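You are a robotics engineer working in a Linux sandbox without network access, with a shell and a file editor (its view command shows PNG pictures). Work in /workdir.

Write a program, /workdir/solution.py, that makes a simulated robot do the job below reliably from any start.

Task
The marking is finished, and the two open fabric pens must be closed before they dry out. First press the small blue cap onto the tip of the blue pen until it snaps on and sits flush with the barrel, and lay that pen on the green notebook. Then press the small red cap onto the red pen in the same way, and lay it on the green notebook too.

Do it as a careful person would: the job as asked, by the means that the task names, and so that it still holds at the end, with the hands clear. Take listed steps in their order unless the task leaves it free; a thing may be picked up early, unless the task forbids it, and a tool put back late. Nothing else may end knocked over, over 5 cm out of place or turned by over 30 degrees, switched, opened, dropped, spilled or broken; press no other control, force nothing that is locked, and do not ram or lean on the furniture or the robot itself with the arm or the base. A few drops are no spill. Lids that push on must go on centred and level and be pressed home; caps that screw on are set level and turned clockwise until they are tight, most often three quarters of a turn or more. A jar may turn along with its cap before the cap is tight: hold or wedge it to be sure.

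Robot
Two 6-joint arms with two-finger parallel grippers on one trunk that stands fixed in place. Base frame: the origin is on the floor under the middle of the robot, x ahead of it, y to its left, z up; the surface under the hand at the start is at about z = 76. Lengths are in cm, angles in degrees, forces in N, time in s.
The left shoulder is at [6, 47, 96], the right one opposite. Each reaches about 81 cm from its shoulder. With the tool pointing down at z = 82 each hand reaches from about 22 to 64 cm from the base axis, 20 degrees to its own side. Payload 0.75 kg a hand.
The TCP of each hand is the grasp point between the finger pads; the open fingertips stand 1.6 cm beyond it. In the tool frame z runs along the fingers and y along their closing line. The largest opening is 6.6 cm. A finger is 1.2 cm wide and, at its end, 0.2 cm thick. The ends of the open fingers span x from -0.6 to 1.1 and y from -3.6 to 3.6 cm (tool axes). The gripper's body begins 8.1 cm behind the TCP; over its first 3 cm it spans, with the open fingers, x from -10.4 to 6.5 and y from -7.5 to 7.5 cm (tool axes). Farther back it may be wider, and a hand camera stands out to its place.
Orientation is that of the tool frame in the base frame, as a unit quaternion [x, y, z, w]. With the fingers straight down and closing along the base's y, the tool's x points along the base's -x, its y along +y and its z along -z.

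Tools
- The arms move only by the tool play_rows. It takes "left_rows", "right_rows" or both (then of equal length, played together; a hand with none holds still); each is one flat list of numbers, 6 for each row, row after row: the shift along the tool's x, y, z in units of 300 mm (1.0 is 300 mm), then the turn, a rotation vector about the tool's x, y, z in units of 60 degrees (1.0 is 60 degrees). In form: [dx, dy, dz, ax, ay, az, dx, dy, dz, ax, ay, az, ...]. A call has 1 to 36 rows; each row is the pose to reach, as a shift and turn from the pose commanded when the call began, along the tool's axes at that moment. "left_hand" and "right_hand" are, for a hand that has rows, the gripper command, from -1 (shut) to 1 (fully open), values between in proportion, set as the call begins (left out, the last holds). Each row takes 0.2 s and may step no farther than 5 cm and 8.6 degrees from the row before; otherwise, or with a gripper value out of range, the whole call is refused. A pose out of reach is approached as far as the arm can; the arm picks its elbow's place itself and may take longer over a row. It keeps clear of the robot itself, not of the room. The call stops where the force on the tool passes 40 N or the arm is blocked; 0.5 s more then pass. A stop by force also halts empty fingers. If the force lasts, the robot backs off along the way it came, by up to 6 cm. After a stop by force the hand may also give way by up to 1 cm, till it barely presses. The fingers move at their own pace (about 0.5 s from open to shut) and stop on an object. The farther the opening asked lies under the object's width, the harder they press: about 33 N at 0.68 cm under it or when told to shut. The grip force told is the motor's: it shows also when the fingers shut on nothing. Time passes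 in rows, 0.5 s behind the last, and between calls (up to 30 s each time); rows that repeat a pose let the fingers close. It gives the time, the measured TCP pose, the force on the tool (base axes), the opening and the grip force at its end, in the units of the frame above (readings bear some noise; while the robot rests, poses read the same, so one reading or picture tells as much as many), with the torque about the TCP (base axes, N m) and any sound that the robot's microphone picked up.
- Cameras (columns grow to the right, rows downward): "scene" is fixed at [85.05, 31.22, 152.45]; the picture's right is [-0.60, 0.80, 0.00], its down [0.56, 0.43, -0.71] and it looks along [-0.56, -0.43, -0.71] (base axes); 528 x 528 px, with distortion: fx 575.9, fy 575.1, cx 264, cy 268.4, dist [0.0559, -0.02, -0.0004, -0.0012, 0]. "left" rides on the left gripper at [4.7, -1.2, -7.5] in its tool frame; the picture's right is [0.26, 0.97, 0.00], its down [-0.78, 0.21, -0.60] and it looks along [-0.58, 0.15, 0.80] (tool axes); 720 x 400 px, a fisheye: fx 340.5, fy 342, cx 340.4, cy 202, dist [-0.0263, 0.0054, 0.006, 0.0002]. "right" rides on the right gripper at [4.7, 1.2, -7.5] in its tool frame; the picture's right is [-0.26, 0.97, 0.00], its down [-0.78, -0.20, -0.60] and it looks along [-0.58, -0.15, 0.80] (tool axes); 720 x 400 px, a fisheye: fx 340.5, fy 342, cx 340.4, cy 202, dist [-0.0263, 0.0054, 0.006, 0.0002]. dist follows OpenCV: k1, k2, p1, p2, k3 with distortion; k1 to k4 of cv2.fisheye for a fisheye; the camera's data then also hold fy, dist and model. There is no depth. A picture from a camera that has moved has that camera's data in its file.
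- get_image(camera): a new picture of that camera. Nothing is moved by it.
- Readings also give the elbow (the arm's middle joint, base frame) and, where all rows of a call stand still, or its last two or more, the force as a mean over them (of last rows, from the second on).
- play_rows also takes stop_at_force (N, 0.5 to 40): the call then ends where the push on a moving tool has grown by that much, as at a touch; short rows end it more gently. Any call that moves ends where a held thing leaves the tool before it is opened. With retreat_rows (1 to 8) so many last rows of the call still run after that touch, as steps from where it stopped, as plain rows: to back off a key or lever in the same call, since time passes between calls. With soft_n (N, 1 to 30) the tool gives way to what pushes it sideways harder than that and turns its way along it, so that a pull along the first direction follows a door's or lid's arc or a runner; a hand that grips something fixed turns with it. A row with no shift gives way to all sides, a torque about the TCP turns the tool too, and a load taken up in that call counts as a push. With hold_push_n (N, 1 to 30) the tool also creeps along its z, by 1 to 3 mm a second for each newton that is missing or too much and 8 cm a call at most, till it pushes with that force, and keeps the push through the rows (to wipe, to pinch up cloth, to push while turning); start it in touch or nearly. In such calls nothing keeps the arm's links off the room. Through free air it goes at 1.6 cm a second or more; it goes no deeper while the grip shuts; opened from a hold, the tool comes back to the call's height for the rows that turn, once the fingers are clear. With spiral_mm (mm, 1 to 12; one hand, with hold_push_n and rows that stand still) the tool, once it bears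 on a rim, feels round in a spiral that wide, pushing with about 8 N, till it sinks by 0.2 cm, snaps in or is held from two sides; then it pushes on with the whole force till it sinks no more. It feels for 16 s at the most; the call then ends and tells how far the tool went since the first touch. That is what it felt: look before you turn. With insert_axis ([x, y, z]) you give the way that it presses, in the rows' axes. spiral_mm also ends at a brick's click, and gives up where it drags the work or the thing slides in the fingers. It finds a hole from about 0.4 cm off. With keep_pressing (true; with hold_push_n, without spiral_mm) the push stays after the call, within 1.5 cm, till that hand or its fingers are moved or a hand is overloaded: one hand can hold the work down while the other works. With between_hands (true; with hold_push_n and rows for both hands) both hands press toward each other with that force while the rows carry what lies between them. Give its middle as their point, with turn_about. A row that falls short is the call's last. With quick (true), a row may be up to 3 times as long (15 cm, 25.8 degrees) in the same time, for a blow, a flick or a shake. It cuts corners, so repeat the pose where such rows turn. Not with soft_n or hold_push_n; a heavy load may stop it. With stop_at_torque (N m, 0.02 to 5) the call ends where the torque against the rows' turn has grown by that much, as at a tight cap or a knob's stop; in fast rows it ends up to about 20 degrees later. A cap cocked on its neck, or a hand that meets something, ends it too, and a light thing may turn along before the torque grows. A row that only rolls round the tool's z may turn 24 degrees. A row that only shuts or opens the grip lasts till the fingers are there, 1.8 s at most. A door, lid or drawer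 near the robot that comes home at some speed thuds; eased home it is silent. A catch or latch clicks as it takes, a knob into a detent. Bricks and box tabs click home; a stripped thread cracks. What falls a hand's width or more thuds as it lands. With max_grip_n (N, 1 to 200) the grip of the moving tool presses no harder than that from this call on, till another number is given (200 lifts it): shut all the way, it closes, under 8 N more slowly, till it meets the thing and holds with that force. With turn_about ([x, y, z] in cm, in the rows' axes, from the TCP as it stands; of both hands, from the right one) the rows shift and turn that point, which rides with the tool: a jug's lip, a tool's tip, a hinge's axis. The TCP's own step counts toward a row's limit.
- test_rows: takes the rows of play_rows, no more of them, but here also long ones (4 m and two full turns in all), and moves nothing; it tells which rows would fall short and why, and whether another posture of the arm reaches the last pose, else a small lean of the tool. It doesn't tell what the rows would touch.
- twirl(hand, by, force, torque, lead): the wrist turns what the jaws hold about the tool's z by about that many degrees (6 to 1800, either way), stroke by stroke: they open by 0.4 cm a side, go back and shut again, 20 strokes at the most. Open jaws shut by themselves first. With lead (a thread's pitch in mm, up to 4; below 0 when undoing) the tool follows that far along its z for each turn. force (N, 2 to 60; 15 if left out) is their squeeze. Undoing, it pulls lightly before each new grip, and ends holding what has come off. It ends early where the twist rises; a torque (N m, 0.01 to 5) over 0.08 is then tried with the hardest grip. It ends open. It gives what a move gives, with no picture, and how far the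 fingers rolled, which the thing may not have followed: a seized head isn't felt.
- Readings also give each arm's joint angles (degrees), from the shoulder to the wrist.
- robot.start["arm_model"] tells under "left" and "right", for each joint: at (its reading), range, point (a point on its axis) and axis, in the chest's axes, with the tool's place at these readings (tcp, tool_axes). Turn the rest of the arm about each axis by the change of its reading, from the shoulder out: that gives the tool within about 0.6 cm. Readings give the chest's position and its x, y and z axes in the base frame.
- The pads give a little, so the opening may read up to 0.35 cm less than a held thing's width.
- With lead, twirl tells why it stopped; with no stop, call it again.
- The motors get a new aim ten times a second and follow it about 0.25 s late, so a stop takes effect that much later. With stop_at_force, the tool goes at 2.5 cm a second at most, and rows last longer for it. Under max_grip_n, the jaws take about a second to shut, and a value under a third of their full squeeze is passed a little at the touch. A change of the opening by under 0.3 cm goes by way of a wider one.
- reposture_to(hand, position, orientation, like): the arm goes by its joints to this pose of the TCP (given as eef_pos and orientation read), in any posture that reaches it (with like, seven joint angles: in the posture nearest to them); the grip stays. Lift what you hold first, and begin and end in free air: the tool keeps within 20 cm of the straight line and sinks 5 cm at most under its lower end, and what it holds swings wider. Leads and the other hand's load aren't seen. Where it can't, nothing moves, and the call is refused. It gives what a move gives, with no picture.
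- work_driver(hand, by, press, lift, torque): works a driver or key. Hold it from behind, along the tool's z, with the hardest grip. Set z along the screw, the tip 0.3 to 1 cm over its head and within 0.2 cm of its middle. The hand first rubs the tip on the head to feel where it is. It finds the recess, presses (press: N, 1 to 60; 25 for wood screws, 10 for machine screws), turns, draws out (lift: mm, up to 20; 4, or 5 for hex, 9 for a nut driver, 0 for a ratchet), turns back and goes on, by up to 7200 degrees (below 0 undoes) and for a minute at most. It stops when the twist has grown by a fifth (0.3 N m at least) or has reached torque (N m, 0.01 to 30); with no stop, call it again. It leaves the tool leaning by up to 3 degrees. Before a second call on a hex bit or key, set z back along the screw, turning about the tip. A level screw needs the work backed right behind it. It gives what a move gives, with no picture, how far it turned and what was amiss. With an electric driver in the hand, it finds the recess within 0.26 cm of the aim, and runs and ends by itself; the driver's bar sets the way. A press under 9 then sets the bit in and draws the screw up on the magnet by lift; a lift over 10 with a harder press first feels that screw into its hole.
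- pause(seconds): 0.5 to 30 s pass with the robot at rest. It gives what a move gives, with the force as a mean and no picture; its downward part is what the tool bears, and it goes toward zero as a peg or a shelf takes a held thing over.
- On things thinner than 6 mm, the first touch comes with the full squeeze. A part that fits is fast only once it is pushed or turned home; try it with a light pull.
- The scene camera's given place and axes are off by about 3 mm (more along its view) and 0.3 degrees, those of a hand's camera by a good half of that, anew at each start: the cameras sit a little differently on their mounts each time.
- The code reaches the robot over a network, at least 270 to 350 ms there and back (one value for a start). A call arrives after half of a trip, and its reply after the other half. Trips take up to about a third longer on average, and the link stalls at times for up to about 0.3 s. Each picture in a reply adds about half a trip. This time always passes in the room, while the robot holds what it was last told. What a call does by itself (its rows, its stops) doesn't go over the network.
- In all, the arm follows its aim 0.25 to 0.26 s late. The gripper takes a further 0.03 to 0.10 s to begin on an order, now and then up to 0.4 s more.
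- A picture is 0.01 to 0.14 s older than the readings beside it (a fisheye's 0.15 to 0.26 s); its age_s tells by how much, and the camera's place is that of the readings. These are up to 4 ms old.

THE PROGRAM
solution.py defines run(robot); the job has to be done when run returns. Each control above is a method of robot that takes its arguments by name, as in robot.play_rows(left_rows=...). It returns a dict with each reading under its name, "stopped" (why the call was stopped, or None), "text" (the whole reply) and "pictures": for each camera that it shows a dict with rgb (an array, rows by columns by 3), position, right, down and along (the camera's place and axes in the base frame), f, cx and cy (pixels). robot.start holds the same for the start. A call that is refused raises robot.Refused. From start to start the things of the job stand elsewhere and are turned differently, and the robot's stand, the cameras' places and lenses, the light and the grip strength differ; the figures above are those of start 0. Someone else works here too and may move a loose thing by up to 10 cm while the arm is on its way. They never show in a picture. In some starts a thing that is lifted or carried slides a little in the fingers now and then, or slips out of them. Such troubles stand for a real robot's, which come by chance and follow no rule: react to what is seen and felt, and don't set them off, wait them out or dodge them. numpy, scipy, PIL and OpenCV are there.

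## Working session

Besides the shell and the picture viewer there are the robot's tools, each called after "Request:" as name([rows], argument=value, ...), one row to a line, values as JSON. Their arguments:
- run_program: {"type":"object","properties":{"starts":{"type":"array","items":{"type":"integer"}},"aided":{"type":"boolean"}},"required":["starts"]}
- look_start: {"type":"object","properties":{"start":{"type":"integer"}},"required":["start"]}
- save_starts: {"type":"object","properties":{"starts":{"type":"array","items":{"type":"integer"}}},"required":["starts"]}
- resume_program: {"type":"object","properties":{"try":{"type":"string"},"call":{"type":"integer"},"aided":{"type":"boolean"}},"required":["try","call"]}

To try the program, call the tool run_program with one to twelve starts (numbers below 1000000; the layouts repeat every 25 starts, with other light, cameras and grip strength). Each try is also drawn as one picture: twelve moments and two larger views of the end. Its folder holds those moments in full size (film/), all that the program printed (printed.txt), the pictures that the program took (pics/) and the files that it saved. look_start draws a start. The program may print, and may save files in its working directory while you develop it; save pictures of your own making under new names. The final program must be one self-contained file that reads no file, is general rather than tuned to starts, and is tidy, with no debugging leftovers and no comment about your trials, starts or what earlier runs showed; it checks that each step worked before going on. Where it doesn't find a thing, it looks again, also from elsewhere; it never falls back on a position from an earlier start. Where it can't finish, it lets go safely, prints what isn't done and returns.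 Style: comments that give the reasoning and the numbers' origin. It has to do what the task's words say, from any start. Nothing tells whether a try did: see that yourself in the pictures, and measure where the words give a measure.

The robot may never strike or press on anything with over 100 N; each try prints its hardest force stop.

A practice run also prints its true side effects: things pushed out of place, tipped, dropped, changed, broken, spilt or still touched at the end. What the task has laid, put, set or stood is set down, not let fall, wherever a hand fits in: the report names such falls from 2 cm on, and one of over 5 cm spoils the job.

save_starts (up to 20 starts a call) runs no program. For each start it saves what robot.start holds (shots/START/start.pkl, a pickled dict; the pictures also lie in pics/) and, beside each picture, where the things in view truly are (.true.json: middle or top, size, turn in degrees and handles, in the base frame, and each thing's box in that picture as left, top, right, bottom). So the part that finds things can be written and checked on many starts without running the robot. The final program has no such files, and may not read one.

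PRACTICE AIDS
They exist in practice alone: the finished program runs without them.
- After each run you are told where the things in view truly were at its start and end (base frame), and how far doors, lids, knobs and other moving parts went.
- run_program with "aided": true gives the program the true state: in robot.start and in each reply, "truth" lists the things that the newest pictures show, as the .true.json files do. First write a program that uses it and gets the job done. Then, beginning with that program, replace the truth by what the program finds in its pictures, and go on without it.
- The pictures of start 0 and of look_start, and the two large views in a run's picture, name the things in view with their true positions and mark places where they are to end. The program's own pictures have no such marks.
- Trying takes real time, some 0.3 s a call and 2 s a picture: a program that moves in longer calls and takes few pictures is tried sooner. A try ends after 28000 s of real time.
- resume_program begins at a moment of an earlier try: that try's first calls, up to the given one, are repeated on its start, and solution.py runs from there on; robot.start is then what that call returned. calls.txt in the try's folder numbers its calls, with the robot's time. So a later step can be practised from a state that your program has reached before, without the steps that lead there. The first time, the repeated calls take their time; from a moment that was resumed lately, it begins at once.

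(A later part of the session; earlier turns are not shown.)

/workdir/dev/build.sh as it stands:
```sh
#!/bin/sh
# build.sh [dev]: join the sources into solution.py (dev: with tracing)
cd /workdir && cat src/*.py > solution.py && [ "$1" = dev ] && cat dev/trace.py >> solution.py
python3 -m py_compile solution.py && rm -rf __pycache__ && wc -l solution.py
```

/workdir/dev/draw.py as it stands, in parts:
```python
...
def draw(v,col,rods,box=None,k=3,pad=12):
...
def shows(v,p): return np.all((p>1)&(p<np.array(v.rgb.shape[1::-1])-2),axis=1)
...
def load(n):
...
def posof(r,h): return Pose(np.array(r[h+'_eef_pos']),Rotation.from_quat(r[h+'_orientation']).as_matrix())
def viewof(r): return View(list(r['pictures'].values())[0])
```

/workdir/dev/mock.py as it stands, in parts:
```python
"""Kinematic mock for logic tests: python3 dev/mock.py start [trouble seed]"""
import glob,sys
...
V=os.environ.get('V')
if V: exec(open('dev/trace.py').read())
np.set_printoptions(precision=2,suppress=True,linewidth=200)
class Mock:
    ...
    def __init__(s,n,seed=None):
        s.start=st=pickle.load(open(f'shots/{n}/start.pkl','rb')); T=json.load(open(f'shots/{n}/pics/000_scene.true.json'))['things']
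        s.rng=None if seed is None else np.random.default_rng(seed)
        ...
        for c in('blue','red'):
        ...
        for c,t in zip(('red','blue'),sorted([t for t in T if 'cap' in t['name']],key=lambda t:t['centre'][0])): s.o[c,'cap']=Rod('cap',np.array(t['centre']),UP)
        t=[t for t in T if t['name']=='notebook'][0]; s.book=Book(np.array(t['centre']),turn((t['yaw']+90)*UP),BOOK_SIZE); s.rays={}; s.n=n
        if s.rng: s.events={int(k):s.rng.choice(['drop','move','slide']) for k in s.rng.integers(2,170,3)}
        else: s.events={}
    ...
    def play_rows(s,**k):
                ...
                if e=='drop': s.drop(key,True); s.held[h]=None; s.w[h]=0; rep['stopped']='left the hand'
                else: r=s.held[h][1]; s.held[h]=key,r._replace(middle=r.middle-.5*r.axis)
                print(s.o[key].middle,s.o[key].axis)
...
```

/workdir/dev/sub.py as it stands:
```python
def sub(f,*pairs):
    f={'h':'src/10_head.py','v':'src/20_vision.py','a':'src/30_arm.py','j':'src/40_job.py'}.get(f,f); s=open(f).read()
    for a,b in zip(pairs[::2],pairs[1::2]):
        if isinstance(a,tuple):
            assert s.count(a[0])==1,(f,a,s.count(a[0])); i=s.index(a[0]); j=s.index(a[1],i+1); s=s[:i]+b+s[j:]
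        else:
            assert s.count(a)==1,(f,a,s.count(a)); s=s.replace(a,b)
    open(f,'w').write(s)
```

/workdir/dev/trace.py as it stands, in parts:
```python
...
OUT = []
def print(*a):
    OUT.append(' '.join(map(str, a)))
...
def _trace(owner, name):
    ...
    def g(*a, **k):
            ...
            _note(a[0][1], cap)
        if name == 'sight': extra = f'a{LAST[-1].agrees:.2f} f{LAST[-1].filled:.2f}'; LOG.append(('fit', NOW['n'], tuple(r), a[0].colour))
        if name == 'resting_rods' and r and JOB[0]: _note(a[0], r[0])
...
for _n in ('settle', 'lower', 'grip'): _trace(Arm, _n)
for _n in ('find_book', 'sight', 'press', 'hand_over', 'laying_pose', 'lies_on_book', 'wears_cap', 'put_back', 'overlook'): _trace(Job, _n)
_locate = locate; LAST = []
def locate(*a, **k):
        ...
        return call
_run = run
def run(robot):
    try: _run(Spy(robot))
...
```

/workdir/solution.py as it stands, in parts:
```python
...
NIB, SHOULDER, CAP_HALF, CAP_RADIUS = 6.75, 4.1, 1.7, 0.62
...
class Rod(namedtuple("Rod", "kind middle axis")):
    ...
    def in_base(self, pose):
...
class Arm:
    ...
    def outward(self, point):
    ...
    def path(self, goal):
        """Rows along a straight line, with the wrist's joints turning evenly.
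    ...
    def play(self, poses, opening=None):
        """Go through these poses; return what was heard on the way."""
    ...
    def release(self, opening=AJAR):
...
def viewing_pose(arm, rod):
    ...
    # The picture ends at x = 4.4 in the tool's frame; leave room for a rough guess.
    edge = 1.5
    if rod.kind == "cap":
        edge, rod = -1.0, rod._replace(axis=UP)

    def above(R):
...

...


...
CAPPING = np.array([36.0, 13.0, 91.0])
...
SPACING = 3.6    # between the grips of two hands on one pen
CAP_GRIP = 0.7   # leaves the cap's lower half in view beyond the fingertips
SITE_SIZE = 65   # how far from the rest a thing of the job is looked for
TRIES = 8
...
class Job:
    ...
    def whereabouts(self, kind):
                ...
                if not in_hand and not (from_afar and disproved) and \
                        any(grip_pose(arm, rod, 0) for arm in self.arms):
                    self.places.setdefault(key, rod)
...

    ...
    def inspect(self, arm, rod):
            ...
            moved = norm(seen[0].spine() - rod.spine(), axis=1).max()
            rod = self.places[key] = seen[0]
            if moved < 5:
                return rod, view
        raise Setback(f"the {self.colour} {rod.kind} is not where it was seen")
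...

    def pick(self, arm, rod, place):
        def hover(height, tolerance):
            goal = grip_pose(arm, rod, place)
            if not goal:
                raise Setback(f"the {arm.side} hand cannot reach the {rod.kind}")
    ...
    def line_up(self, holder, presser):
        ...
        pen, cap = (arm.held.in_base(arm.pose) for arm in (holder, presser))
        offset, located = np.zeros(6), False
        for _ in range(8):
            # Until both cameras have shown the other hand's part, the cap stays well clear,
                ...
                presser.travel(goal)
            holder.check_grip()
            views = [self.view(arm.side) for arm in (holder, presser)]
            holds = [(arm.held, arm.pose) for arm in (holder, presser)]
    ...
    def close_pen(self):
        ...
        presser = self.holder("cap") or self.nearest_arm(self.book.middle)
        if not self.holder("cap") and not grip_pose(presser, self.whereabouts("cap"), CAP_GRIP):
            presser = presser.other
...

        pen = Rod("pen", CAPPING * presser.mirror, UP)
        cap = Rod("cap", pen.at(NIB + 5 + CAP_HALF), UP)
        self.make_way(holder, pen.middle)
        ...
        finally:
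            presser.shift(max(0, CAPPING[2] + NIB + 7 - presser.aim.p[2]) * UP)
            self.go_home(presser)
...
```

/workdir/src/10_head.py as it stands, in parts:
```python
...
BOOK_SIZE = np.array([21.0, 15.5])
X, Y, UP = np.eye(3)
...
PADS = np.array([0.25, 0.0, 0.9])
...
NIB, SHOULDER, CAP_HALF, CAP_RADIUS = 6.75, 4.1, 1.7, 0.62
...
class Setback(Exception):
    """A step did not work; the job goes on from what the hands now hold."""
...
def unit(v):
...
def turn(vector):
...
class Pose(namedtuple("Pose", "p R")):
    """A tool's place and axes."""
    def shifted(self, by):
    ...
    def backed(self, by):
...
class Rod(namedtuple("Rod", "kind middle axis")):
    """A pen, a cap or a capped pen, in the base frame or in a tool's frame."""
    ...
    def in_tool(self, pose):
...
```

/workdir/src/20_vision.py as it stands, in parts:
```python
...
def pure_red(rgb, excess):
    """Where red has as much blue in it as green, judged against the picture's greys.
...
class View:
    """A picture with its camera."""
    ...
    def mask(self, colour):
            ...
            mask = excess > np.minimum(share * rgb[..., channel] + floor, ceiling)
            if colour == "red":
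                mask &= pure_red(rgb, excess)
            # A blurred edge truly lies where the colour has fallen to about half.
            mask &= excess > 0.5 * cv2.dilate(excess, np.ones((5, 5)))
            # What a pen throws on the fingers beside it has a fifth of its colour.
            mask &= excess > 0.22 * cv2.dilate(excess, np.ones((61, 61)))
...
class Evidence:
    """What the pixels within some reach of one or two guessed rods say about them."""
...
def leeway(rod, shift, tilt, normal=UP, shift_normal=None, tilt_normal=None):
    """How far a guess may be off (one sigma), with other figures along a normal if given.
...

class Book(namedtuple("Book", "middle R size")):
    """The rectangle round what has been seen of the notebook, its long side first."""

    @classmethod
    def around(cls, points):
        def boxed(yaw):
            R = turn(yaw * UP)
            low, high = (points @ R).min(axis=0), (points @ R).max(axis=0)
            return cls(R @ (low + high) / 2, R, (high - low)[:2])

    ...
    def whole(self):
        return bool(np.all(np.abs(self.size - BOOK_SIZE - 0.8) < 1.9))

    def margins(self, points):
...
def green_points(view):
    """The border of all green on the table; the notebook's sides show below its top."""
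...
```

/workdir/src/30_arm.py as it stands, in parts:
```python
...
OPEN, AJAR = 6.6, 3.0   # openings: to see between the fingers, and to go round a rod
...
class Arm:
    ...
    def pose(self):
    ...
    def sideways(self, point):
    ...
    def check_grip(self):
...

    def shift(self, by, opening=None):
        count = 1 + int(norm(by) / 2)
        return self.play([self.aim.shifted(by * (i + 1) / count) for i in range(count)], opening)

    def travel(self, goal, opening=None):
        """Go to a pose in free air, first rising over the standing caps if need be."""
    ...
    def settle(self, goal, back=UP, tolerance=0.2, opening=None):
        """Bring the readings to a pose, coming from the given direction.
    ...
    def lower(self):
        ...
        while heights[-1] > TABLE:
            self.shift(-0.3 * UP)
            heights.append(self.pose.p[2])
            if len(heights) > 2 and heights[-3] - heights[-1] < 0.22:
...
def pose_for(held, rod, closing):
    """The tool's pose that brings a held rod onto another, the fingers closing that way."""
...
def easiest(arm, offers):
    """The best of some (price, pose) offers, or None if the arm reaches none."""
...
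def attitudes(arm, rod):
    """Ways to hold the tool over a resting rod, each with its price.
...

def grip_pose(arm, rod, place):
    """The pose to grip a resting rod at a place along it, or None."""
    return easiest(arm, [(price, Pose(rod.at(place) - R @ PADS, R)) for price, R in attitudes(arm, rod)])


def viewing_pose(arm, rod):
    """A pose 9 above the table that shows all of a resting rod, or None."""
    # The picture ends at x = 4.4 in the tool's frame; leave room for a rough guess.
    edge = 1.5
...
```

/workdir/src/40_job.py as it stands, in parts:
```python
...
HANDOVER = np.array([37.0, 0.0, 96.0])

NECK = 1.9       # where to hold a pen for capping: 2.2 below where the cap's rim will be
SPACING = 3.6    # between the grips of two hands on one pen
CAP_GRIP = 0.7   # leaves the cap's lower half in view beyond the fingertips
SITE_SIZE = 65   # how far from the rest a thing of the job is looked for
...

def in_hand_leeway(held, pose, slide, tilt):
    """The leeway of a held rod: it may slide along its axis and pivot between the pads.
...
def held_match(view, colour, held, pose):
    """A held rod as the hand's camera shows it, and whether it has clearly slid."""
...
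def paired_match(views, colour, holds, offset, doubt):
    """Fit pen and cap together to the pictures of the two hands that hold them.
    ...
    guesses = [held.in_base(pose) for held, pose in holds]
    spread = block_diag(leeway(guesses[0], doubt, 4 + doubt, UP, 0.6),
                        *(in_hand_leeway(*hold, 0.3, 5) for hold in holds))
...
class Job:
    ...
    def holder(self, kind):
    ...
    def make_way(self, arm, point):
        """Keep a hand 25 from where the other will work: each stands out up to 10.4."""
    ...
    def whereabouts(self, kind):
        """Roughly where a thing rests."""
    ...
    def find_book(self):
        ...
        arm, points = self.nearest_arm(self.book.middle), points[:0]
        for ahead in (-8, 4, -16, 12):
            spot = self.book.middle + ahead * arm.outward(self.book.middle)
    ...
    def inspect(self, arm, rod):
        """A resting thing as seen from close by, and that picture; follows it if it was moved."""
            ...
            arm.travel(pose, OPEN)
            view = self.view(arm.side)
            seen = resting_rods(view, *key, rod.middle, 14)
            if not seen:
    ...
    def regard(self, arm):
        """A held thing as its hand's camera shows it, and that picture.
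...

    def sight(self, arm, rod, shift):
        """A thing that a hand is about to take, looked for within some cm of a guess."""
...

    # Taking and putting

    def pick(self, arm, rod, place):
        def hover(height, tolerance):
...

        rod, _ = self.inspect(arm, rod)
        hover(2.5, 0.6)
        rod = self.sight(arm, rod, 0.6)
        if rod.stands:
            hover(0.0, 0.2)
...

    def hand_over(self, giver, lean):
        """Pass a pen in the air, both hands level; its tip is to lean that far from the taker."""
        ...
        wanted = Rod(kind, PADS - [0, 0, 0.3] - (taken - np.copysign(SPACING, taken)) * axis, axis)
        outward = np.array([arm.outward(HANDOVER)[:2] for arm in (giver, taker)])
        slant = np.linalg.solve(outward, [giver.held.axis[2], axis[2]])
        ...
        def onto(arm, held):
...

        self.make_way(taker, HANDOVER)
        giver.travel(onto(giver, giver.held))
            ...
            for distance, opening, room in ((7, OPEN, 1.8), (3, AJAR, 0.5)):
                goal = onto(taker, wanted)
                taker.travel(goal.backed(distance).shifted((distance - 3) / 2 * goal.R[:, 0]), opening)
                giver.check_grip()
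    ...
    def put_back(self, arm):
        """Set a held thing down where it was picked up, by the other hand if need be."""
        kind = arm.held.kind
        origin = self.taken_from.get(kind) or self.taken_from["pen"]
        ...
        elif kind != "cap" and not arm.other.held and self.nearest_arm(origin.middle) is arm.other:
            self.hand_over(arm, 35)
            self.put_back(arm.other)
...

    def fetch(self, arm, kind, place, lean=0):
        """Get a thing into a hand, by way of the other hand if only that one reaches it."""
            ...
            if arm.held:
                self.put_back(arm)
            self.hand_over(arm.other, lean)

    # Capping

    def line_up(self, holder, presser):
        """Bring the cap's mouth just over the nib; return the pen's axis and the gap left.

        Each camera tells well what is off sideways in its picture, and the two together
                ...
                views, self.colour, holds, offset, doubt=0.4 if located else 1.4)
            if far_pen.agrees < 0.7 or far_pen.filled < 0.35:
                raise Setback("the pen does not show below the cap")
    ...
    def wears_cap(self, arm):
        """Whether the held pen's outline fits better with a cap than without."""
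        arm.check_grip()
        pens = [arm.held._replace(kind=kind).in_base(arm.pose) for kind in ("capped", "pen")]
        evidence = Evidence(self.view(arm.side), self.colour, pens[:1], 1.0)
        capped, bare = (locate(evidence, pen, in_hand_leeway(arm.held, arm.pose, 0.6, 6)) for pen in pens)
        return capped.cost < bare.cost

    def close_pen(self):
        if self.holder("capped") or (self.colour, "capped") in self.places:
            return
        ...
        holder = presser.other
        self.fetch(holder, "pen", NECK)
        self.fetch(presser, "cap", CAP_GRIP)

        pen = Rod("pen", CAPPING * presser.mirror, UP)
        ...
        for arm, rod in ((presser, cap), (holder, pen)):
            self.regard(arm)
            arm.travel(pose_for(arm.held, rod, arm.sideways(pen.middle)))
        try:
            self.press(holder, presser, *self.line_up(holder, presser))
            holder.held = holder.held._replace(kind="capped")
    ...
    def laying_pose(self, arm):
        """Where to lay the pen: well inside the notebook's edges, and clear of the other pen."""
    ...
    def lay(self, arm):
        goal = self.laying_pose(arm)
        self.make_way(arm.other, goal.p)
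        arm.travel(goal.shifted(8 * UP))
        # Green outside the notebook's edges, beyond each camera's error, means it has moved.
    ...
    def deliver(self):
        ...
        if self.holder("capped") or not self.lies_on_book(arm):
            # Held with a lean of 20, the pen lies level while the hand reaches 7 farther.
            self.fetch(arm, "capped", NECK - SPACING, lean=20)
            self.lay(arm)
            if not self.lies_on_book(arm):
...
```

View /tmp/m.png

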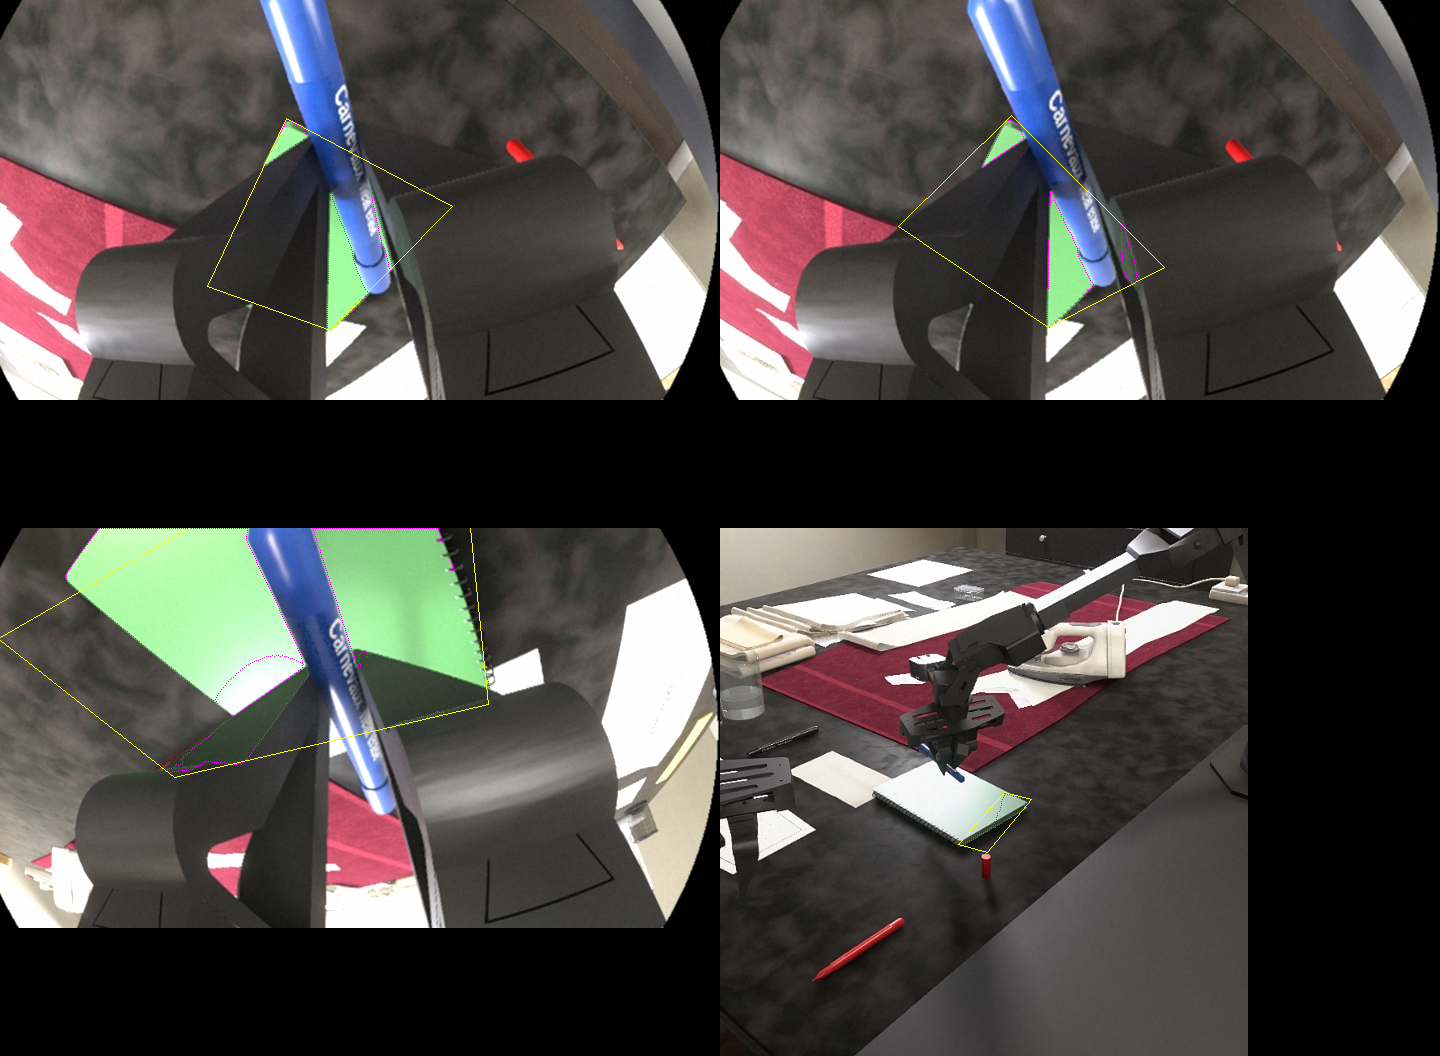

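```bash
cd /workdir && cat > /tmp/ed.py <<'EOF'
exec(open('dev/sub.py').read())
sub('v','''            if colour == "red":
                mask &= pure_red(rgb, excess)
''','''            if colour == "red":
                mask &= pure_red(rgb, excess)
            if colour == "green":   # the notebook is bright, its glow on the fingers dim
                mask &= rgb[..., channel] > 110
''',
'''class Book(namedtuple("Book", "middle R size")):
    """The rectangle round what has been seen of the notebook, its long side first."""
''','''class Book(namedtuple("Book", "middle R size area")):
    """The rectangle round the area that has been seen of the notebook, its long side first."""
''',
'''        def boxed(yaw):
''','''        area = cv2.contourArea(cv2.convexHull(points[:, :2].astype(np.float32)))

        def boxed(yaw):
''','(high - low)[:2])','(high - low)[:2], area)',
'''        return bool(np.all(np.abs(self.size - BOOK_SIZE - 0.8) < 1.9))
''','''        """Whether all four corners have been seen; its sides make it look 0.8 larger."""
        return np.abs(self.size - BOOK_SIZE - 0.8).max() < 2 and self.area > 0.8 * np.prod(self.size)
''')
sub('a','''    def shift(self, by, opening=None):
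        count = 1 + int(norm(by) / 2)
''','''    def shift(self, by, opening=None, row_length=2.0):
        count = 1 + int(norm(by) / row_length)
''','''            self.shift(-0.3 * UP)
''','''            self.shift(-0.3 * UP, row_length=0.12)
''',
('def grip_pose(arm, rod, place):','def viewing_pose'),
'''def grip_pose(arm, rod, place):
    """The pose to grip a resting rod at a place along it, or None; a far pen, nearer its end."""
    places = [place] if rod.kind == "cap" else [place, -5, -3.5, -1.7, 1.7, 3]
    return easiest(arm, [(price + 20 * abs(at - place), Pose(rod.at(at) - R @ PADS, R))
                         for (price, R), at in product(attitudes(arm, rod), places)])


''')
sub('j',('NECK = 1.9 ','CAP_GRIP = '),'''SPACING = 3.6    # between the grips of two hands on one pen
''',
'''def in_hand_leeway(''','''class Hold(namedtuple("Hold", "place lean")):
    """Where along a pen the pads are, and by how much its tip leans away from the hand."""

    @classmethod
    def of(cls, held):
        return cls((PADS - held.middle) @ held.axis, np.degrees(np.arcsin(held.axis[2])))


# The hold to aim for, and the least and the most that will do. For capping, the fingers
# must stay below the cap's rim; a pen that leans toward its hand makes the two grippers
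# meet, and one that leans away or stands high hides the cap behind a finger. For laying,
# a lean of 20 gains 7 in reach, and the gripper's body has to clear the table.
HOLDS = {
    "pen": (Hold(1.9, 0), Hold(0.8, -11), Hold(3.0, 11)),
    "capped": (Hold(-1.7, 20), Hold(-6.0, -32), Hold(4.0, 47)),
}


def sits_well(held):
    _, least, most = HOLDS[held.kind]
    return all(low < value < high for low, value, high in zip(least, Hold.of(held), most))


def in_hand_leeway(''',
('    def sight(self, arm, rod, shift):','    # Taking and putting'),
'''    def sight(self, arm, rod, sideways, depth):
        """A thing that a hand is to take, some cm from a guess, and whether all of it shows."""
        evidence = Evidence(self.view(arm.side), self.colour, [rod], 0.5 + 2.5 * sideways)
        spread = leeway(rod, sideways, 4 + sideways, arm.pose.R[:, 2], depth)
        match = locate(evidence, rod, spread, probes=int(140 * sideways))
        if match.agrees < 0.6 or match.filled < 0.15:
            raise Setback(f"the {self.colour} {rod.kind} is not before the {arm.side} hand")
        return match.rod, match.agrees > 0.88 and match.filled > 0.45

''',
'''        rod, _ = self.inspect(arm, rod)
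        hover(2.5, 0.6)
        rod = self.sight(arm, rod, 0.6)
''','''        self.put_back(arm)
        rod, _ = self.inspect(arm, rod)
        hover(2.5, 0.6)
        # A hand's error in angle shifts things sideways in its picture, but hardly in depth.
        rod, clear = self.sight(arm, rod, 0.6, 0.3)
        if not clear:
            raise Setback(f"the {self.colour} {rod.kind} does not lie as it did")
''',
('    def hand_over(self, giver, lean):','        outward = np.array('),
'''    def hand_over(self, giver, hold):
        """Pass a pen in the air, both hands level, as nearly into a hold as the giver leaves room."""
        taker, kind = giver.other, giver.held.kind
        taken = Hold.of(giver.held).place
        places = [min(hold.place, taken - SPACING), max(hold.place, taken + SPACING)]
        place = min(places, key=lambda p: abs(p - hold.place) if 0.7 - NIB < p < SHOULDER - 0.7 else np.inf)
        axis = turn(hold.lean * Y) @ -X
        wanted = Rod(kind, PADS - [0, 0, 0.3] - place * axis, axis)
''',
('''        self.make_way(taker, HANDOVER)''','''            goal = onto(taker, wanted)
            taker.settle('''),
'''        self.put_back(taker)
        self.make_way(taker, HANDOVER)
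        giver.travel(onto(giver, giver.held))
        rod, _ = self.regard(giver)
        # The readings of two level hands differ by up to 5, so the taker comes near
        # only once it has the whole pen before its fingers.
        stages = [(7, OPEN, 2.5, 1.0), (3, AJAR, 0.5, 0.5)]
        try:
            for _ in range(6):
                distance, opening, *doubts = stages[0]
                goal = onto(taker, wanted)
                taker.travel(goal.backed(distance).shifted((distance - 3) / 2 * goal.R[:, 0]), opening)
                giver.check_grip()
                guess, (rod, clear) = rod, self.sight(taker, rod, *doubts)
                if clear and norm(rod.middle - guess.middle) < distance / 3:
                    stages.pop(0)
                if not stages:
                    break
            else:
                raise Setback(f"the {taker.side} hand gets no clear sight of the pen")
''',
'''        """Set a held thing down where it was picked up, by the other hand if need be."""
''','''        """Set what a hand holds down where it was picked up, by the other hand if need be."""
        if not arm.held:
            return
''',
'self.hand_over(arm, 35)','self.hand_over(arm, Hold(-2, 35))',
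('    def fetch(self','    # Capping'),
'''    def fetch_pen(self, arm, kind):
        """Get a pen to sit well in a hand: if need be from the other hand, or there and back."""
        hold = HOLDS[kind][0]
        meanwhile = Hold(hold.place - np.copysign(SPACING, hold.place), 0)
        if not self.holder(kind):
            rod = self.whereabouts(kind)
            own = grip_pose(arm, rod, hold.place)
            if own and sits_well(rod.in_tool(own)) or not grip_pose(arm.other, rod, meanwhile.place):
                self.pick(arm, rod, hold.place)
            else:
                self.pick(arm.other, rod, meanwhile.place)
        for _ in range(4):
            giver = self.holder(kind)
            self.regard(giver)
            if giver is arm and sits_well(arm.held):
                return
            self.hand_over(giver, meanwhile if giver is arm else hold)
        raise Setback("the pen keeps sliding in the fingers")

''',
'''        self.fetch(holder, "pen", NECK)
        self.fetch(presser, "cap", CAP_GRIP)
''','''        self.fetch_pen(holder, "pen")
        if not presser.held:
            self.pick(presser, self.whereabouts("cap"), CAP_GRIP)
''',
'''            self.regard(arm)
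            arm.travel(pose_for(arm.held, rod, arm.sideways(pen.middle)))
        try:
''','''            arm.check_grip()
            arm.travel(pose_for(arm.held, rod, arm.sideways(pen.middle)))
        try:
            for arm in self.arms:
                self.regard(arm)
            if not sits_well(holder.held):
                raise Setback("the pen has slid in the fingers")
''',
'''            # Held with a lean of 20, the pen lies level while the hand reaches 7 farther.
            self.fetch(arm, "capped", NECK - SPACING, lean=20)
''','''            self.fetch_pen(arm, "capped")
''',
'''        goal = self.laying_pose(arm)
        arm.travel(goal.shifted(7 * UP))
''','''        if not sits_well(arm.held):
            raise Setback("the pen has slid in the fingers")
        goal = self.laying_pose(arm)
        arm.travel(goal.shifted(7 * UP))
''',
'''        view = self.view(arm.side)
        match, slid = held_match(''','''        arm.check_grip()
        view = self.view(arm.side)
        match, slid = held_match(''',
'for ahead in (-8, 4, -16, 12):','for ahead in (-7, 6, -11, 12, 0):')
sub('dev/mock.py','turn((t[\'yaw\']+90)*UP),BOOK_SIZE)','turn((t[\'yaw\']+90)*UP),BOOK_SIZE,0)',
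"r._replace(middle=r.middle-.5*r.axis)","(r._replace(middle=r.middle-.5*r.axis) if r.kind=='cap' else Rod(r.kind,PADS+turn(-21*Y)@(r.middle-PADS),turn(-21*Y)@r.axis))")
sub('dev/trace.py',"LOG.append(('fit', NOW['n'], tuple(r), a[0].colour))","LOG.append(('fit', NOW['n'], tuple(r[0]), a[0].colour))","'put_back', ","'set_down', ")
EOF
python3 /tmp/ed.py && dev/build.sh dev && cat > /tmp/t.py <<'EOF'
import glob,re,sys
for f in sorted(glob.glob('src/*.py'))+['dev/draw.py']: exec(open(f).read())
L,C=load('11_8')
for n in (66,73,80):
  v=viewof(C[n]); rod=Rod('capped',np.array([37.03,-.37,94.78]),unit([.32,.2,.93])); P=posof(C[n],'right'); t=time.time()
  e=Evidence(v,'blue',[rod],.5+2.5*2.5); m=locate(e,rod,leeway(rod,2.5,6.5,P.R[:,2],1),350); print(m,time.time()-t)
for n in range(40):
    st=pickle.load(open(f'shots/{n}/start.pkl','rb')); T=[t for t in json.load(open(f'shots/{n}/pics/000_scene.true.json'))['things'] if t['name']=='notebook'][0]
    v=View(st['pictures']['scene']); p=green_points(v); G=v.rgb[...,1][v.mask('green')>0]
    if len(p): b=Book.around(p); print(n,(b.middle-T['centre'])[:2],b.size,round(b.area/np.prod(b.size),2),b.whole,round((np.degrees(np.arctan2(*b.R[1::-1,0]))-T['yaw'])%180-90),np.percentile(G,[5,50]),end=' | ')
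    v=View(st['pictures']['right']); G=v.rgb[...,1][v.mask('green')>0]; print(np.percentile(G,[5,50]) if len(G) else '')
EOF
python3 /tmp/t.py
```

```text
1261 solution.py
Match(rod=Rod(kind='capped', middle=array([33.28,  4.5 , 97.78]), axis=array([ 0.2 , -0.02,  0.98])), agrees=np.float64(0.9935897435897436), filled=np.float64(0.6425531914893617), cost=np.float64(131.65383150213188)) 0.5284671783447266
Match(rod=Rod(kind='capped', middle=array([33.17,  4.27, 97.89]), axis=array([0.19, 0.01, 0.98])), agrees=np.float64(0.9937106918238994), filled=np.float64(0.6166666666666667), cost=np.float64(136.22164254548176)) 0.4790945053100586
Match(rod=Rod(kind='capped', middle=array([33.19,  4.35, 98.22]), axis=array([0.2 , 0.01, 0.98])), agrees=np.float64(0.9875), filled=np.float64(0.6386554621848739), cost=np.float64(123.62704155912122)) 0.4828343391418457
0 [0.8  0.11] [21.13 15.2 ] 0.98 True 0 [133. 156.] | [190. 217.]
1 [-0.91  0.47] [21.13 15.32] 0.98 True 1 [128. 150.] | [177. 228.]
2 [ 1.86 -0.4 ] [25.4   5.47] 0.73 False 31 [216. 241.] | [194. 220.]
3 [-0.2  -1.07] [21.8  15.43] 0.98 True 0 [165. 193.] | [184. 200.]
[172. 183.]
5 [ 0.08 -0.18] [20.84 15.13] 0.97 True 0 [196. 202.] | [138.05 201.  ]
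6 [ 0.26 -0.49] [21.21 15.23] 0.98 True 1 [190. 216.] | [172. 198.]
7 [-1.41 -0.75] [21.3  15.26] 0.98 True 0 [154. 185.] | [189. 218.]
8 [8.23 5.59] [1.85 3.41] 0.68 False 68 [217.9 227. ] | [216. 230.]
9 [-9.62 -3.4 ] [9.52 4.14] 0.56 False -61 [155.7 199. ] | [228. 247.]
10 [0.68 0.78] [21.12 14.96] 0.99 True 0 [146. 164.] | [166. 196.]
11 [0.68 0.3 ] [21.67 15.3 ] 0.97 True -1 [167. 188.] | [196. 212.]
12 [-0.05 -1.33] [21.69 15.28] 0.98 True 0 [139. 154.] | [195. 216.]
13 [ 0.2  -0.49] [21.13 15.72] 0.97 True 0 [153. 171.] | [179. 220.]
14 [ 0.01 -0.89] [21.34 15.37] 0.99 True 0 [205. 218.] | [192.3 212. ]
15 [-0.2  -0.22] [22.14 15.24] 0.97 True 1 [150. 179.] | [189. 219.]
16 [-0.11 -0.61] [22.09 15.16] 0.99 True 1 [170. 202.] | [222. 233.]
17 [-0.2 -0.4] [21.45 15.05] 0.97 True 0 [180. 199.] | [209.65 223.  ]
18 [-0.32 -0.58] [21.42 15.21] 0.98 True 0 [152. 161.] | [174.6 214. ]
19 [ 0.18 -0.34] [21.58 15.34] 0.98 True 0 [174. 230.] | [186. 235.]
20 [-0.62  0.03] [21.51 14.81] 0.92 True 0 [195. 237.] | [220. 255.]
21 [0.66 0.49] [21.46 15.28] 0.97 True -1 [172. 200.] | [191. 207.]
22 [-0.03  0.68] [21.25 14.91] 0.99 True 0 [149. 165.] | [176. 189.]
23 [0.61 0.58] [21.44 15.6 ] 0.97 True 1 [191. 204.] | [211. 231.]
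24 [-0.4   0.37] [21.67 15.01] 0.98 True 0 [156. 167.] | [186. 205.]
25 [-0.57  0.09] [21.57 15.54] 0.97 True 0 [157. 167.] | [180. 189.]
26 [-0.3   0.08] [21.49 15.54] 0.97 True -1 [232. 241.] | [205. 215.]
27 [-0.29  0.23] [21.23 15.1 ] 0.97 True -1 [153. 159.] | [201. 223.]
28 [-0.35 -0.05] [21.35 15.02] 0.99 True 0 [173. 214.] | [180. 201.]
29 [-0.64 -0.09] [21.31 15.01] 0.99 True 0 [146. 174.] | [165. 191.]
30 [ 0.1 -0.2] [21.08 15.96] 0.96 True 0 [194.85 205.  ] | [168. 236.]
31 [-0.03 -0.35] [21.53 15.32] 0.97 True -1 [163. 196.] | [200. 229.]
32 [-0.39 -0.29] [21.13 15.31] 0.97 True 0 [181. 226.] | [208. 236.]
33 [-0.52 -0.89] [18.86 14.73] 0.71 False 0 [186. 199.] | [210. 227.]
34 [ 0.1  -0.79] [21.26 15.15] 0.98 True 1 [230. 243.] | [203. 215.]
35 [-0.25 -0.08] [21.92 15.08] 0.99 True 0 [188. 204.] | [203. 229.]
36 [0.51 0.35] [21.28 15.47] 0.98 True -1 [169. 184.] | [216. 230.]
37 [-0.27 -0.39] [21.34 15.1 ] 0.98 True 0 [138. 165.] | [172. 211.]
38 [0.25 0.04] [21.53 15.4 ] 0.98 True 0 [145. 166.] | [167. 183.]
39 [0.33 0.75] [21.52 15.23] 0.99 True 0 [166. 175.] | [190. 232.]
```

```bash
cd /workdir && (python3 dev/mock.py 0 1:1 2:2 3:3 4:4 6:5 7:6 > /tmp/a.txt 2>&1 & python3 dev/mock.py 5 5:1 8:7 9:8 10:9 11:10 12:11 > /tmp/b.txt 2>&1; wait; cat /tmp/a.txt /tmp/b.txt | grep -v "^FELL.* 1\.[0-5]")
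```

```text
===== 0
Both pens are capped and lie on the notebook.
OK t 249 calls 123 pics 42 [3.5, 3.6]
===== 1:1
EVENT slide 81 left ('red', 'pen') [ 35.99 -12.98  91.  ] [ 0. -0.  1.]
EVENT drop 97 left ('red', 'pen') [32.22  3.15 76.55] [-0.89  0.46  0.  ]
Trying again: the left hand has lost what it held.
Both pens are capped and lie on the notebook.
OK t 259 calls 131 pics 43 [3.4, 3.5]
===== 2:2
EVENT slide 20 left ('blue', 'pen') [36.05 -7.22 89.38] [ 0.53 -0.05  0.85]
Trying again: the pen has slid in the fingers.
EVENT book 45 [6.03 3.93 0.  ]
EVENT drop 149 left ('red', 'pen') [35.68  3.13 76.55] [-0.16  0.99  0.  ]
Trying again: the left hand has lost what it held.
Both pens are capped and lie on the notebook.
OK t 372 calls 183 pics 57 [2.6, 0.9]
===== 3:3
EVENT drop 18 right ('blue', 'cap') [ 34.73 -13.81  76.55] [-0.91  0.41  0.  ]
Trying again: the right hand has lost what it held.
EVENT slide 32 right ('blue', 'cap') [ 35.98 -13.02 104.45] [0.02 0.02 1.  ]
Trying again: the pen does not show below the cap.
Trying again: the pen does not show below the cap.
Trying again: the pen does not show below the cap.
Trying again: the pen does not show below the cap.
Trying again: the pen does not show below the cap.
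Trying again: the pen does not show below the cap.
Giving up: the pen does not show below the cap. Not done: cap the blue pen; lay the blue pen on the notebook; cap the red pen; lay the red pen on the notebook; see that the blue pen still lies there.
FAILED t 282 calls 109 pics 44 [-30.2, -32.3, -8.7, -6.7]
===== 4:4
Both pens are capped and lie on the notebook.
OK t 249 calls 123 pics 42 [3.4, 3.3]
===== 6:5
EVENT move 5 ('red', 'pen') [-0.75  3.29  0.  ]
Both pens are capped and lie on the notebook.
OK t 249 calls 124 pics 42 [3.5, 3.4]
===== 7:6
EVENT move 76 ('red', 'cap') [-6.99  7.03  0.  ]
EVENT slide 100 left ('red', 'pen') [36.97  0.03 95.99] [0.31 0.2  0.93]
Both pens are capped and lie on the notebook.
OK t 250 calls 124 pics 43 [3.3, 2.4]
===== 5
Both pens are capped and lie on the notebook.
OK t 308 calls 142 pics 50 [3.1, 3.4]
===== 5:1
EVENT slide 81 right ('red', 'pen') [ 68.6 -35.   84.5] [0.74 0.67 0.  ]
Both pens are capped and lie on the notebook.
OK t 306 calls 141 pics 50 [3.1, 3.4]
===== 8:7
Both pens are capped and lie on the notebook.
OK t 260 calls 127 pics 43 [2.9, 2.9]
===== 9:8
EVENT drop 48 right ('blue', 'pen') [ 47.11 -25.38  76.55] [-0.77  0.63  0.  ]
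Trying again: the right hand has lost what it held.
Trying again: the right hand missed the capped.
Trying again: the right hand missed the capped.
Trying again: the right hand missed the capped.
Trying again: the right hand missed the capped.
Trying again: the right hand missed the capped.
Trying again: the right hand missed the capped.
Giving up: the right hand missed the capped. Not done: lay the blue pen on the notebook; cap the red pen; lay the red pen on the notebook; see that the blue pen still lies there.
FAILED t 244 calls 127 pics 41 [-3.9, -28.9, -7.4]
===== 10:9
EVENT drop 72 left ('red', 'pen') [40.92 13.27 76.55] [ 0.86 -0.51  0.  ]
Trying again: the left hand has lost what it held.
Both pens are capped and lie on the notebook.
OK t 264 calls 133 pics 45 [3.5, 3.5]
===== 11:10
EVENT slide 47 right ('blue', 'pen') [ 45.37 -17.88  80.32] [-0.6  0.8  0. ]
FELL ('blue', 'pen') 2.1758425672504984
Both pens are capped and lie on the notebook.
OK t 248 calls 122 pics 42 [3.2, 3.0]
===== 12:11
EVENT move 23 ('red', 'cap') [3.97 0.72 0.  ]
EVENT book 24 [3.53 1.67 0.  ]
Both pens are capped and lie on the notebook.
OK t 251 calls 124 pics 43 [3.4, 3.4]
```

```bash
cd /workdir && cat > /tmp/ed.py <<'EOF'
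exec(open('dev/sub.py').read())
sub('v','rgb[..., channel] > 110','rgb[..., channel] > 90')
sub('a','''    edge = 1.5
    if rod.kind == "cap":
        edge, rod = -1.0, rod._replace(axis=UP)
''','''    # A lying cap is seen from 30 degrees aside, to tell its mouth from its top.
    edge = 1.5 if rod.kind != "cap" else -1.0 if rod.stands else -5.0
''')
sub('j','''            rod = self.places[key] = seen[0]
            if moved < 5:
''','''            turned = seen[0].axis @ rod.axis < 0.8
            rod = self.places[key] = seen[0]
            if moved < 5 and not turned:
''',
('''        offset, located = np.zeros(6), False
''','''            holder.check_grip()
            views'''),
'''        offset, located, outward = np.zeros(6), False, presser.outward(pen.middle)

        def over_nib(gap, beyond):
            wanted = Rod("cap", pen.at(NIB + gap + CAP_HALF) + beyond * outward, pen.axis)
            return pose_for(cap.in_tool(presser.pose), wanted, presser.sideways(pen.middle))

        # Until both cameras have shown the other hand's part, the cap stays well clear,
        # and to the side where neither it nor the holder's finger blocks a view.
        wary = 3.0, 1.5
        if not held_endwise(presser.held):
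            # A level hand sees only 2.7 below the cap, so it first looks from beside the pen.
            for pose in over_nib(4, -8), over_nib(-2, -8):
                presser.travel(pose)
            seen, _ = self.sight(presser, pen, 2.5, 1.0)
            presser.shift((5 + seen.middle[2] - pen.middle[2]) * UP)
            offset = np.append(seen.at(NIB) - pen.at(NIB), seen.axis - pen.axis)
            pen, cap, wary = seen, presser.held.in_base(presser.pose), (1.5, 0.7)
        for _ in range(8):
            if located:
                presser.settle(over_nib(1.2, 0), tolerance=0.12)
            else:
                presser.settle(over_nib(*wary), tolerance=0.5)
''',
'''def in_hand_leeway(''','''def held_endwise(cap):
    """Whether a cap points along the fingers, as when it was picked up standing."""
    return cap.axis[2] < -0.7


def in_hand_leeway(''',
'''            goal = grip_pose(arm, rod, place)
''','''            goal = grip_pose(arm, rod, place)
''',
'grip_pose(presser, self.whereabouts("cap"), CAP_GRIP)','grip_pose(presser, self.whereabouts("cap"))',
'self.pick(presser, self.whereabouts("cap"), CAP_GRIP)','self.pick(presser, self.whereabouts("cap"))',
'def pick(self, arm, rod, place):','def pick(self, arm, rod, place=0.0):',
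'grip_pose(arm, rod, 0) for','grip_pose(arm, rod) for',
'''CAP_GRIP = 0.7   # leaves the cap's lower half in view beyond the fingertips
''','',
'''        pen = Rod("pen", CAPPING * presser.mirror, UP)
''','''        pen = Rod("pen", CAPPING * presser.mirror if held_endwise(presser.held) else HANDOVER, UP)
''',
'max(0, CAPPING[2] + NIB + 7 - presser.aim.p[2])','max(0, cap.middle[2] + 1 - presser.aim.p[2])')
sub('a','''def grip_pose(arm, rod, place):
    """The pose to grip a resting rod at a place along it, or None; a far pen, nearer its end."""
    places = [place] if rod.kind == "cap" else [place, -5, -3.5, -1.7, 1.7, 3]
''','''def grip_pose(arm, rod, place=0.0):
    """The pose to grip a resting rod, a pen as near as can be to a place along it; or None."""
    places = [place, -5, -3.5, -1.7, 1.7, 3]
    if rod.kind == "cap":   # so that its mouth, and the pen beyond it, will be in view
        places = [0.7 if rod.stands else -0.3]
''')
sub('dev/trace.py','''_run = run
''','''if 'DROP' in globals():   # practice: let go of a thing once, right after lifting it
    _pick = Job.pick
    def _pick2(self, arm, rod, *a):
        _pick(self, arm, rod, *a); key = self.colour, rod.kind
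        if key in DROP:
            yaw, tip, down = DROP.pop(key); P = arm.aim; arm.play(arm.path(Pose(P.p - down * UP, turn(yaw * UP) @ P.R @ turn(-tip * Y))))
            held = arm.held; arm.release(); arm.held = held; arm.play([arm.aim] * 4, 0.0)
    Job.pick = _pick2
_run = run
''')
EOF
python3 /tmp/ed.py && cat > dev/build.sh <<'EOF'
#!/bin/sh
# build.sh [dev [extra line]]: join the sources into solution.py (dev: with tracing; e.g. "DROP={('blue','cap'):(yaw,tip,down)}")
cd /workdir && cat src/*.py > solution.py && [ "$1" = dev ] && echo "$2" >> solution.py && cat dev/trace.py >> solution.py
python3 -m py_compile solution.py && rm -rf __pycache__ && wc -l solution.py
EOF
dev/build.sh dev; (python3 dev/mock.py 0 3:3 > /tmp/a.txt 2>&1 & python3 dev/mock.py 13:12 14:13 > /tmp/b.txt 2>&1; wait; cat /tmp/a.txt /tmp/b.txt | grep -v "^FELL.* 1\.[0-5]")
```

```text
1287 solution.py
===== 0
Both pens are capped and lie on the notebook.
OK t 251 calls 123 pics 42 [3.5, 3.6]
===== 3:3
EVENT drop 18 right ('blue', 'cap') [ 34.73 -13.81  76.55] [-0.91  0.41  0.  ]
Trying again: the right hand has lost what it held.
EVENT slide 32 right ('blue', 'cap') [ 36.95  -0.07 109.43] [0.02 0.03 1.  ]
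Trying again: the blue pen is not before the right hand.
Trying again: the blue pen is not before the right hand.
Trying again: the blue pen is not before the right hand.
Trying again: the blue pen is not before the right hand.
Trying again: the blue pen is not before the right hand.
Trying again: the blue pen is not before the right hand.
Giving up: the blue pen is not before the right hand. Not done: cap the blue pen; lay the blue pen on the notebook; cap the red pen; lay the red pen on the notebook; see that the blue pen still lies there.
FAILED t 299 calls 114 pics 37 [-30.2, -32.3, -8.7, -6.8]
===== 13:12
EVENT drop 47 right ('blue', 'pen') [ 52.99 -12.66  77.9 ] [0.12 0.99 0.  ]
Trying again: the right hand has lost what it held.
EVENT slide 116 left ('red', 'pen') [36.97  0.04 95.99] [0.31 0.2  0.93]
Both pens are capped and lie on the notebook.
OK t 281 calls 140 pics 47 [3.5, 2.9]
===== 14:13
Both pens are capped and lie on the notebook.
OK t 245 calls 123 pics 42 [3.6, 3.6]
```

```bash
cd /workdir && V=1 python3 dev/mock.py 3:3 2>&1 | cut -c1-250 | sed -n '14,40p'
```

```text
19 19 30s resting_rods view19 blue cap [ 36.86 -12.64  77.75] 14 -> [cap[ 37.   -11.99  77.69][-0. -0.  1.]] 
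20 20 33s settle right P[ 37.17 -11.81  81.79]z[ 0.  0. -1.]x[-0.66 -0.75  0.  ] -> None  at [ 37.17 -11.81  81.09] lead [ 0. -0.  0.]
21 21 33s sight  right cap[ 37.   -11.99  77.69][-0. -0.  1.] 0.60 0.30 -> [cap[ 36.99 -12.    77.69][ 0. -0.  1.], True] a1.00 f1.00
22 22 36s settle right P[ 37.16 -11.82  79.29]z[ 0.  0. -1.]x[-0.66 -0.75  0.  ] -> None  at [ 37.16 -11.82  79.29] lead [ 0. -0.  0.]
23 23 38s grip right cap[ 36.99 -12.    77.69][ 0. -0.  1.] -> None  held cap[0.25 0.   1.6 ][ 0.  0. -1.] w0.9
23 Traceback (most recent call last):
  File "<string>", line 85, in run
  File "<string>", line 572, in run
  File "<string>", line 546, in persist
  File "<string>", line 463, in close_pen
  File "<string>", line 271, in pick
  File "<string>", line 123, in shift
  File "<string>", line 104, in play
  File "<string>", line 65, in call
  File "/workdir/dev/mock.py", line 61, in play_rows
    print('EVENT',e,s.calls,h,s.held[h][0],end=' ')
    ~~~~~^^^^^^^^^^^^^^^^^^^^^^^^^^^^^^^^^^^^^^^^^^
TypeError: print() got an unexpected keyword argument 'end'

23 FAILED t 40 calls 18 pics 6 [-36.4, -32.3, -8.7, -5.0]
```

```bash
cd /workdir && sed -i 's/^def print(\*a):/def print(*a, **k):/' dev/trace.py && V=1 python3 dev/mock.py 3:3 2>&1 | cut -c1-250 | sed -n '19,42p'
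```

```text
23 EVENT drop 18 right ('blue', 'cap')
23 [ 34.73 -13.81  76.55] [-0.91  0.41  0.  ]
24 Trying again: the right hand has lost what it held.
25 25 40s resting_rods view25 blue cap [ 36.86 -12.64  77.75] 65 -> [cap[ 34.67 -13.85  76.5 ][-0.92  0.39  0.  ]] 
26 26 40s held_match view26 pen[2.15 0.   1.31][-1.  0. -0.] -> [pen[2.16 0.01 1.31][-1. -0. -0.] a1.00 f1.00 c2.6, False] gain 0.0
28 28 45s resting_rods view28 blue cap [ 34.67 -13.85  76.5 ] 14 -> [cap[ 34.67 -13.78  76.45][-0.91  0.41  0.01]] 
29 29 48s settle right P[ 34.72 -13.8   79.85]z[ 0.  0. -1.]x[ 0.91 -0.41  0.  ] -> None  at [ 34.72 -13.8   79.85] lead [ 0. -0.  0.]
30 30 48s sight  right cap[ 34.67 -13.78  76.45][-0.91  0.41  0.01] 0.60 0.30 -> [cap[ 34.71 -13.79  76.46][-0.91  0.41  0.03], True] a1.00 f0.95
31 31 51s settle right P[ 34.75 -13.81  79.35]z[ 0.  0. -1.]x[ 0.91 -0.41  0.  ] -> None  at [ 34.75 -13.81  79.35] lead [ 0. -0.  0.]
38 38 60s lower right -> True  at [ 34.75 -13.81  77.75] lead [ 0. -0.  0.]
39 39 62s grip right cap[ 34.71 -13.79  76.46][-0.91  0.41  0.03] -> None  held cap[-0.05  0.    1.29][-1.    0.   -0.03] w0.9
41 EVENT slide 32 right ('blue', 'cap')
41 [ 36.95  -0.07 109.43] [0.02 0.03 1.  ]
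44 44 75s held_match view44 pen[2.15 0.   1.31][-1.  0. -0.] -> [pen[2.16 0.01 1.31][-1. -0. -0.] a1.00 f1.00 c2.6, False] gain 0.0
45 45 75s held_match view45 cap[-0.05  0.    1.29][-1.    0.   -0.03] -> [cap[-0.05 -0.01  1.28][-1.    0.   -0.04] a1.00 f0.92 c3.8, False] gain 0.0
48 48 79s sight  right pen[37.  0. 96.][ 0. -0.  1.] 2.50 1.00 RAISED Setback('the blue pen is not before the right hand')
50 Trying again: the blue pen is not before the right hand.
51 51 86s held_match view51 pen[2.15 0.   1.31][-1.  0. -0.] -> [pen[2.16 0.01 1.31][-1. -0. -0.] a1.00 f1.00 c2.6, False] gain 0.0
55 55 100s held_match view55 pen[2.15 0.   1.31][-1.  0. -0.] -> [pen[2.16 0.01 1.31][-1. -0. -0.] a1.00 f1.00 c2.6, False] gain 0.0
56 56 100s held_match view56 cap[-0.05  0.    1.29][-1.    0.   -0.03] -> [cap[ 0.45 -0.01  1.29][-1.    0.   -0.05] a1.00 f0.93 c3.9, True] gain 3.6
59 59 104s sight  right pen[37. -0. 96.][-0. -0.  1.] 2.50 1.00 RAISED Setback('the blue pen is not before the right hand')
61 Trying again: the blue pen is not before the right hand.
62 62 110s held_match view62 pen[2.15 0.   1.31][-1.  0. -0.] -> [pen[2.16 0.01 1.31][-1. -0. -0.] a1.00 f1.00 c2.6, False] gain 0.0
66 66 124s held_match view66 pen[2.15 0.   1.31][-1.  0. -0.] -> [pen[2.16 0.01 1.31][-1. -0. -0.] a1.00 f1.00 c2.6, False] gain 0.0
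```

```bash
cd /workdir && cat > /tmp/ed.py <<'EOF'
exec(open('dev/sub.py').read())
sub('j',('''        offset, located, outward = np.zeros(6)''','''            if far_pen.agrees'''),
'''        offset, located, outward = np.zeros(6), False, presser.outward(pen.middle)
        # Until both cameras have shown the other hand's part, the cap stays well clear,
        # and to the side where neither it nor the holder's finger blocks a view.
        # A level hand sees only 2.7 below the cap, so it first looks from beside the pen.
        wary = [(3.0, 1.5, 1.4)] if held_endwise(presser.held) else [(-2.0, -8.0, 2.4), (1.5, 0.7, 1.0)]
        for _ in range(8):
            gap, beyond, doubt = (1.2, 0.0, 0.4) if located else wary[0]
            wary = wary[-1:]
            wanted = Rod("cap", pen.at(NIB + gap + CAP_HALF) + beyond * outward, pen.axis)
            goal = pose_for(cap.in_tool(presser.pose), wanted, presser.sideways(pen.middle))
            presser.settle(goal, tolerance=0.3 * doubt)
            holder.check_grip()
            views = [self.view(arm.side) for arm in (holder, presser)]
            holds = [(arm.held, arm.pose) for arm in (holder, presser)]
            offset, cap, far_cap, far_pen = paired_match(views, self.colour, holds, offset, doubt)
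''','4 + doubt, UP, 0.6)','4 + doubt, UP, max(0.6, doubt / 2))')
EOF
python3 /tmp/ed.py && dev/build.sh dev;  V=1 python3 dev/mock.py 3:3 2>&1 | cut -c1-250 | grep "paired\|Trying\|press\|OK\|FAILED\|KIN"
```

```text
1275 solution.py
24 Trying again: the right hand has lost what it held.
48 48 79s paired_match 2.40 -> [ 0.02  0.02  0.02 -0.02 -0.04 -0.  ] a0.98 f0.88 a0.98 f0.98 OFF [-4.47 -6.8  -0.41] gap -2.09 ang [1.03 1.43 0.06]
51 51 82s paired_match 0.40 -> [ 0.11  0.17  0.   -0.02 -0.03 -0.  ] a0.99 f0.72 a0.99 f0.99 OFF [-0.11 -0.15 -0.01] gap 1.21 ang [0.03 0.12 0.  ]
54 54 85s paired_match 0.40 -> [ 0.11  0.19 -0.01 -0.02 -0.03 -0.  ] a0.99 f0.72 a0.99 f0.99 OFF [-0.01  0.01  0.  ] gap 1.21 ang [-0.3   0.38  0.01]
64 64 97s press  left right [-0.02 -0.04  1.  ] 1.21 -> None 
132 132 207s paired_match 1.40 -> [-0.04  0.04 -0.05  0.   -0.   -0.  ] a0.98 f0.67 a0.98 f0.97 OFF [ 1.05  1.04 -0.  ] gap 3.08 ang [ 0.45  0.09 -0.  ]
135 135 210s paired_match 0.40 -> [-0.02  0.04 -0.03  0.   -0.   -0.  ] a0.99 f0.72 a1.00 f1.00 OFF [-0.03  0.   -0.  ] gap 1.16 ang [-0.01  0.21 -0.  ]
145 145 222s press  left right [-0.  0.  1.] 1.16 -> None 
185 OK t 283 calls 137 pics 48 [3.5, 3.4]
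```

```bash
cd /workdir && sed -i 's/yaw, tip, down = DROP.pop(key); P = arm.aim;/yaw, tip, down = DROP.pop(key); yaw *= np.sin(1e3 * self.robot.start["left_eef_pos"][0]); P = arm.aim;/' dev/trace.py && dev/build.sh dev "DROP={('red','cap'):(100,35,1)}"
```

```text
1275 solution.py
```

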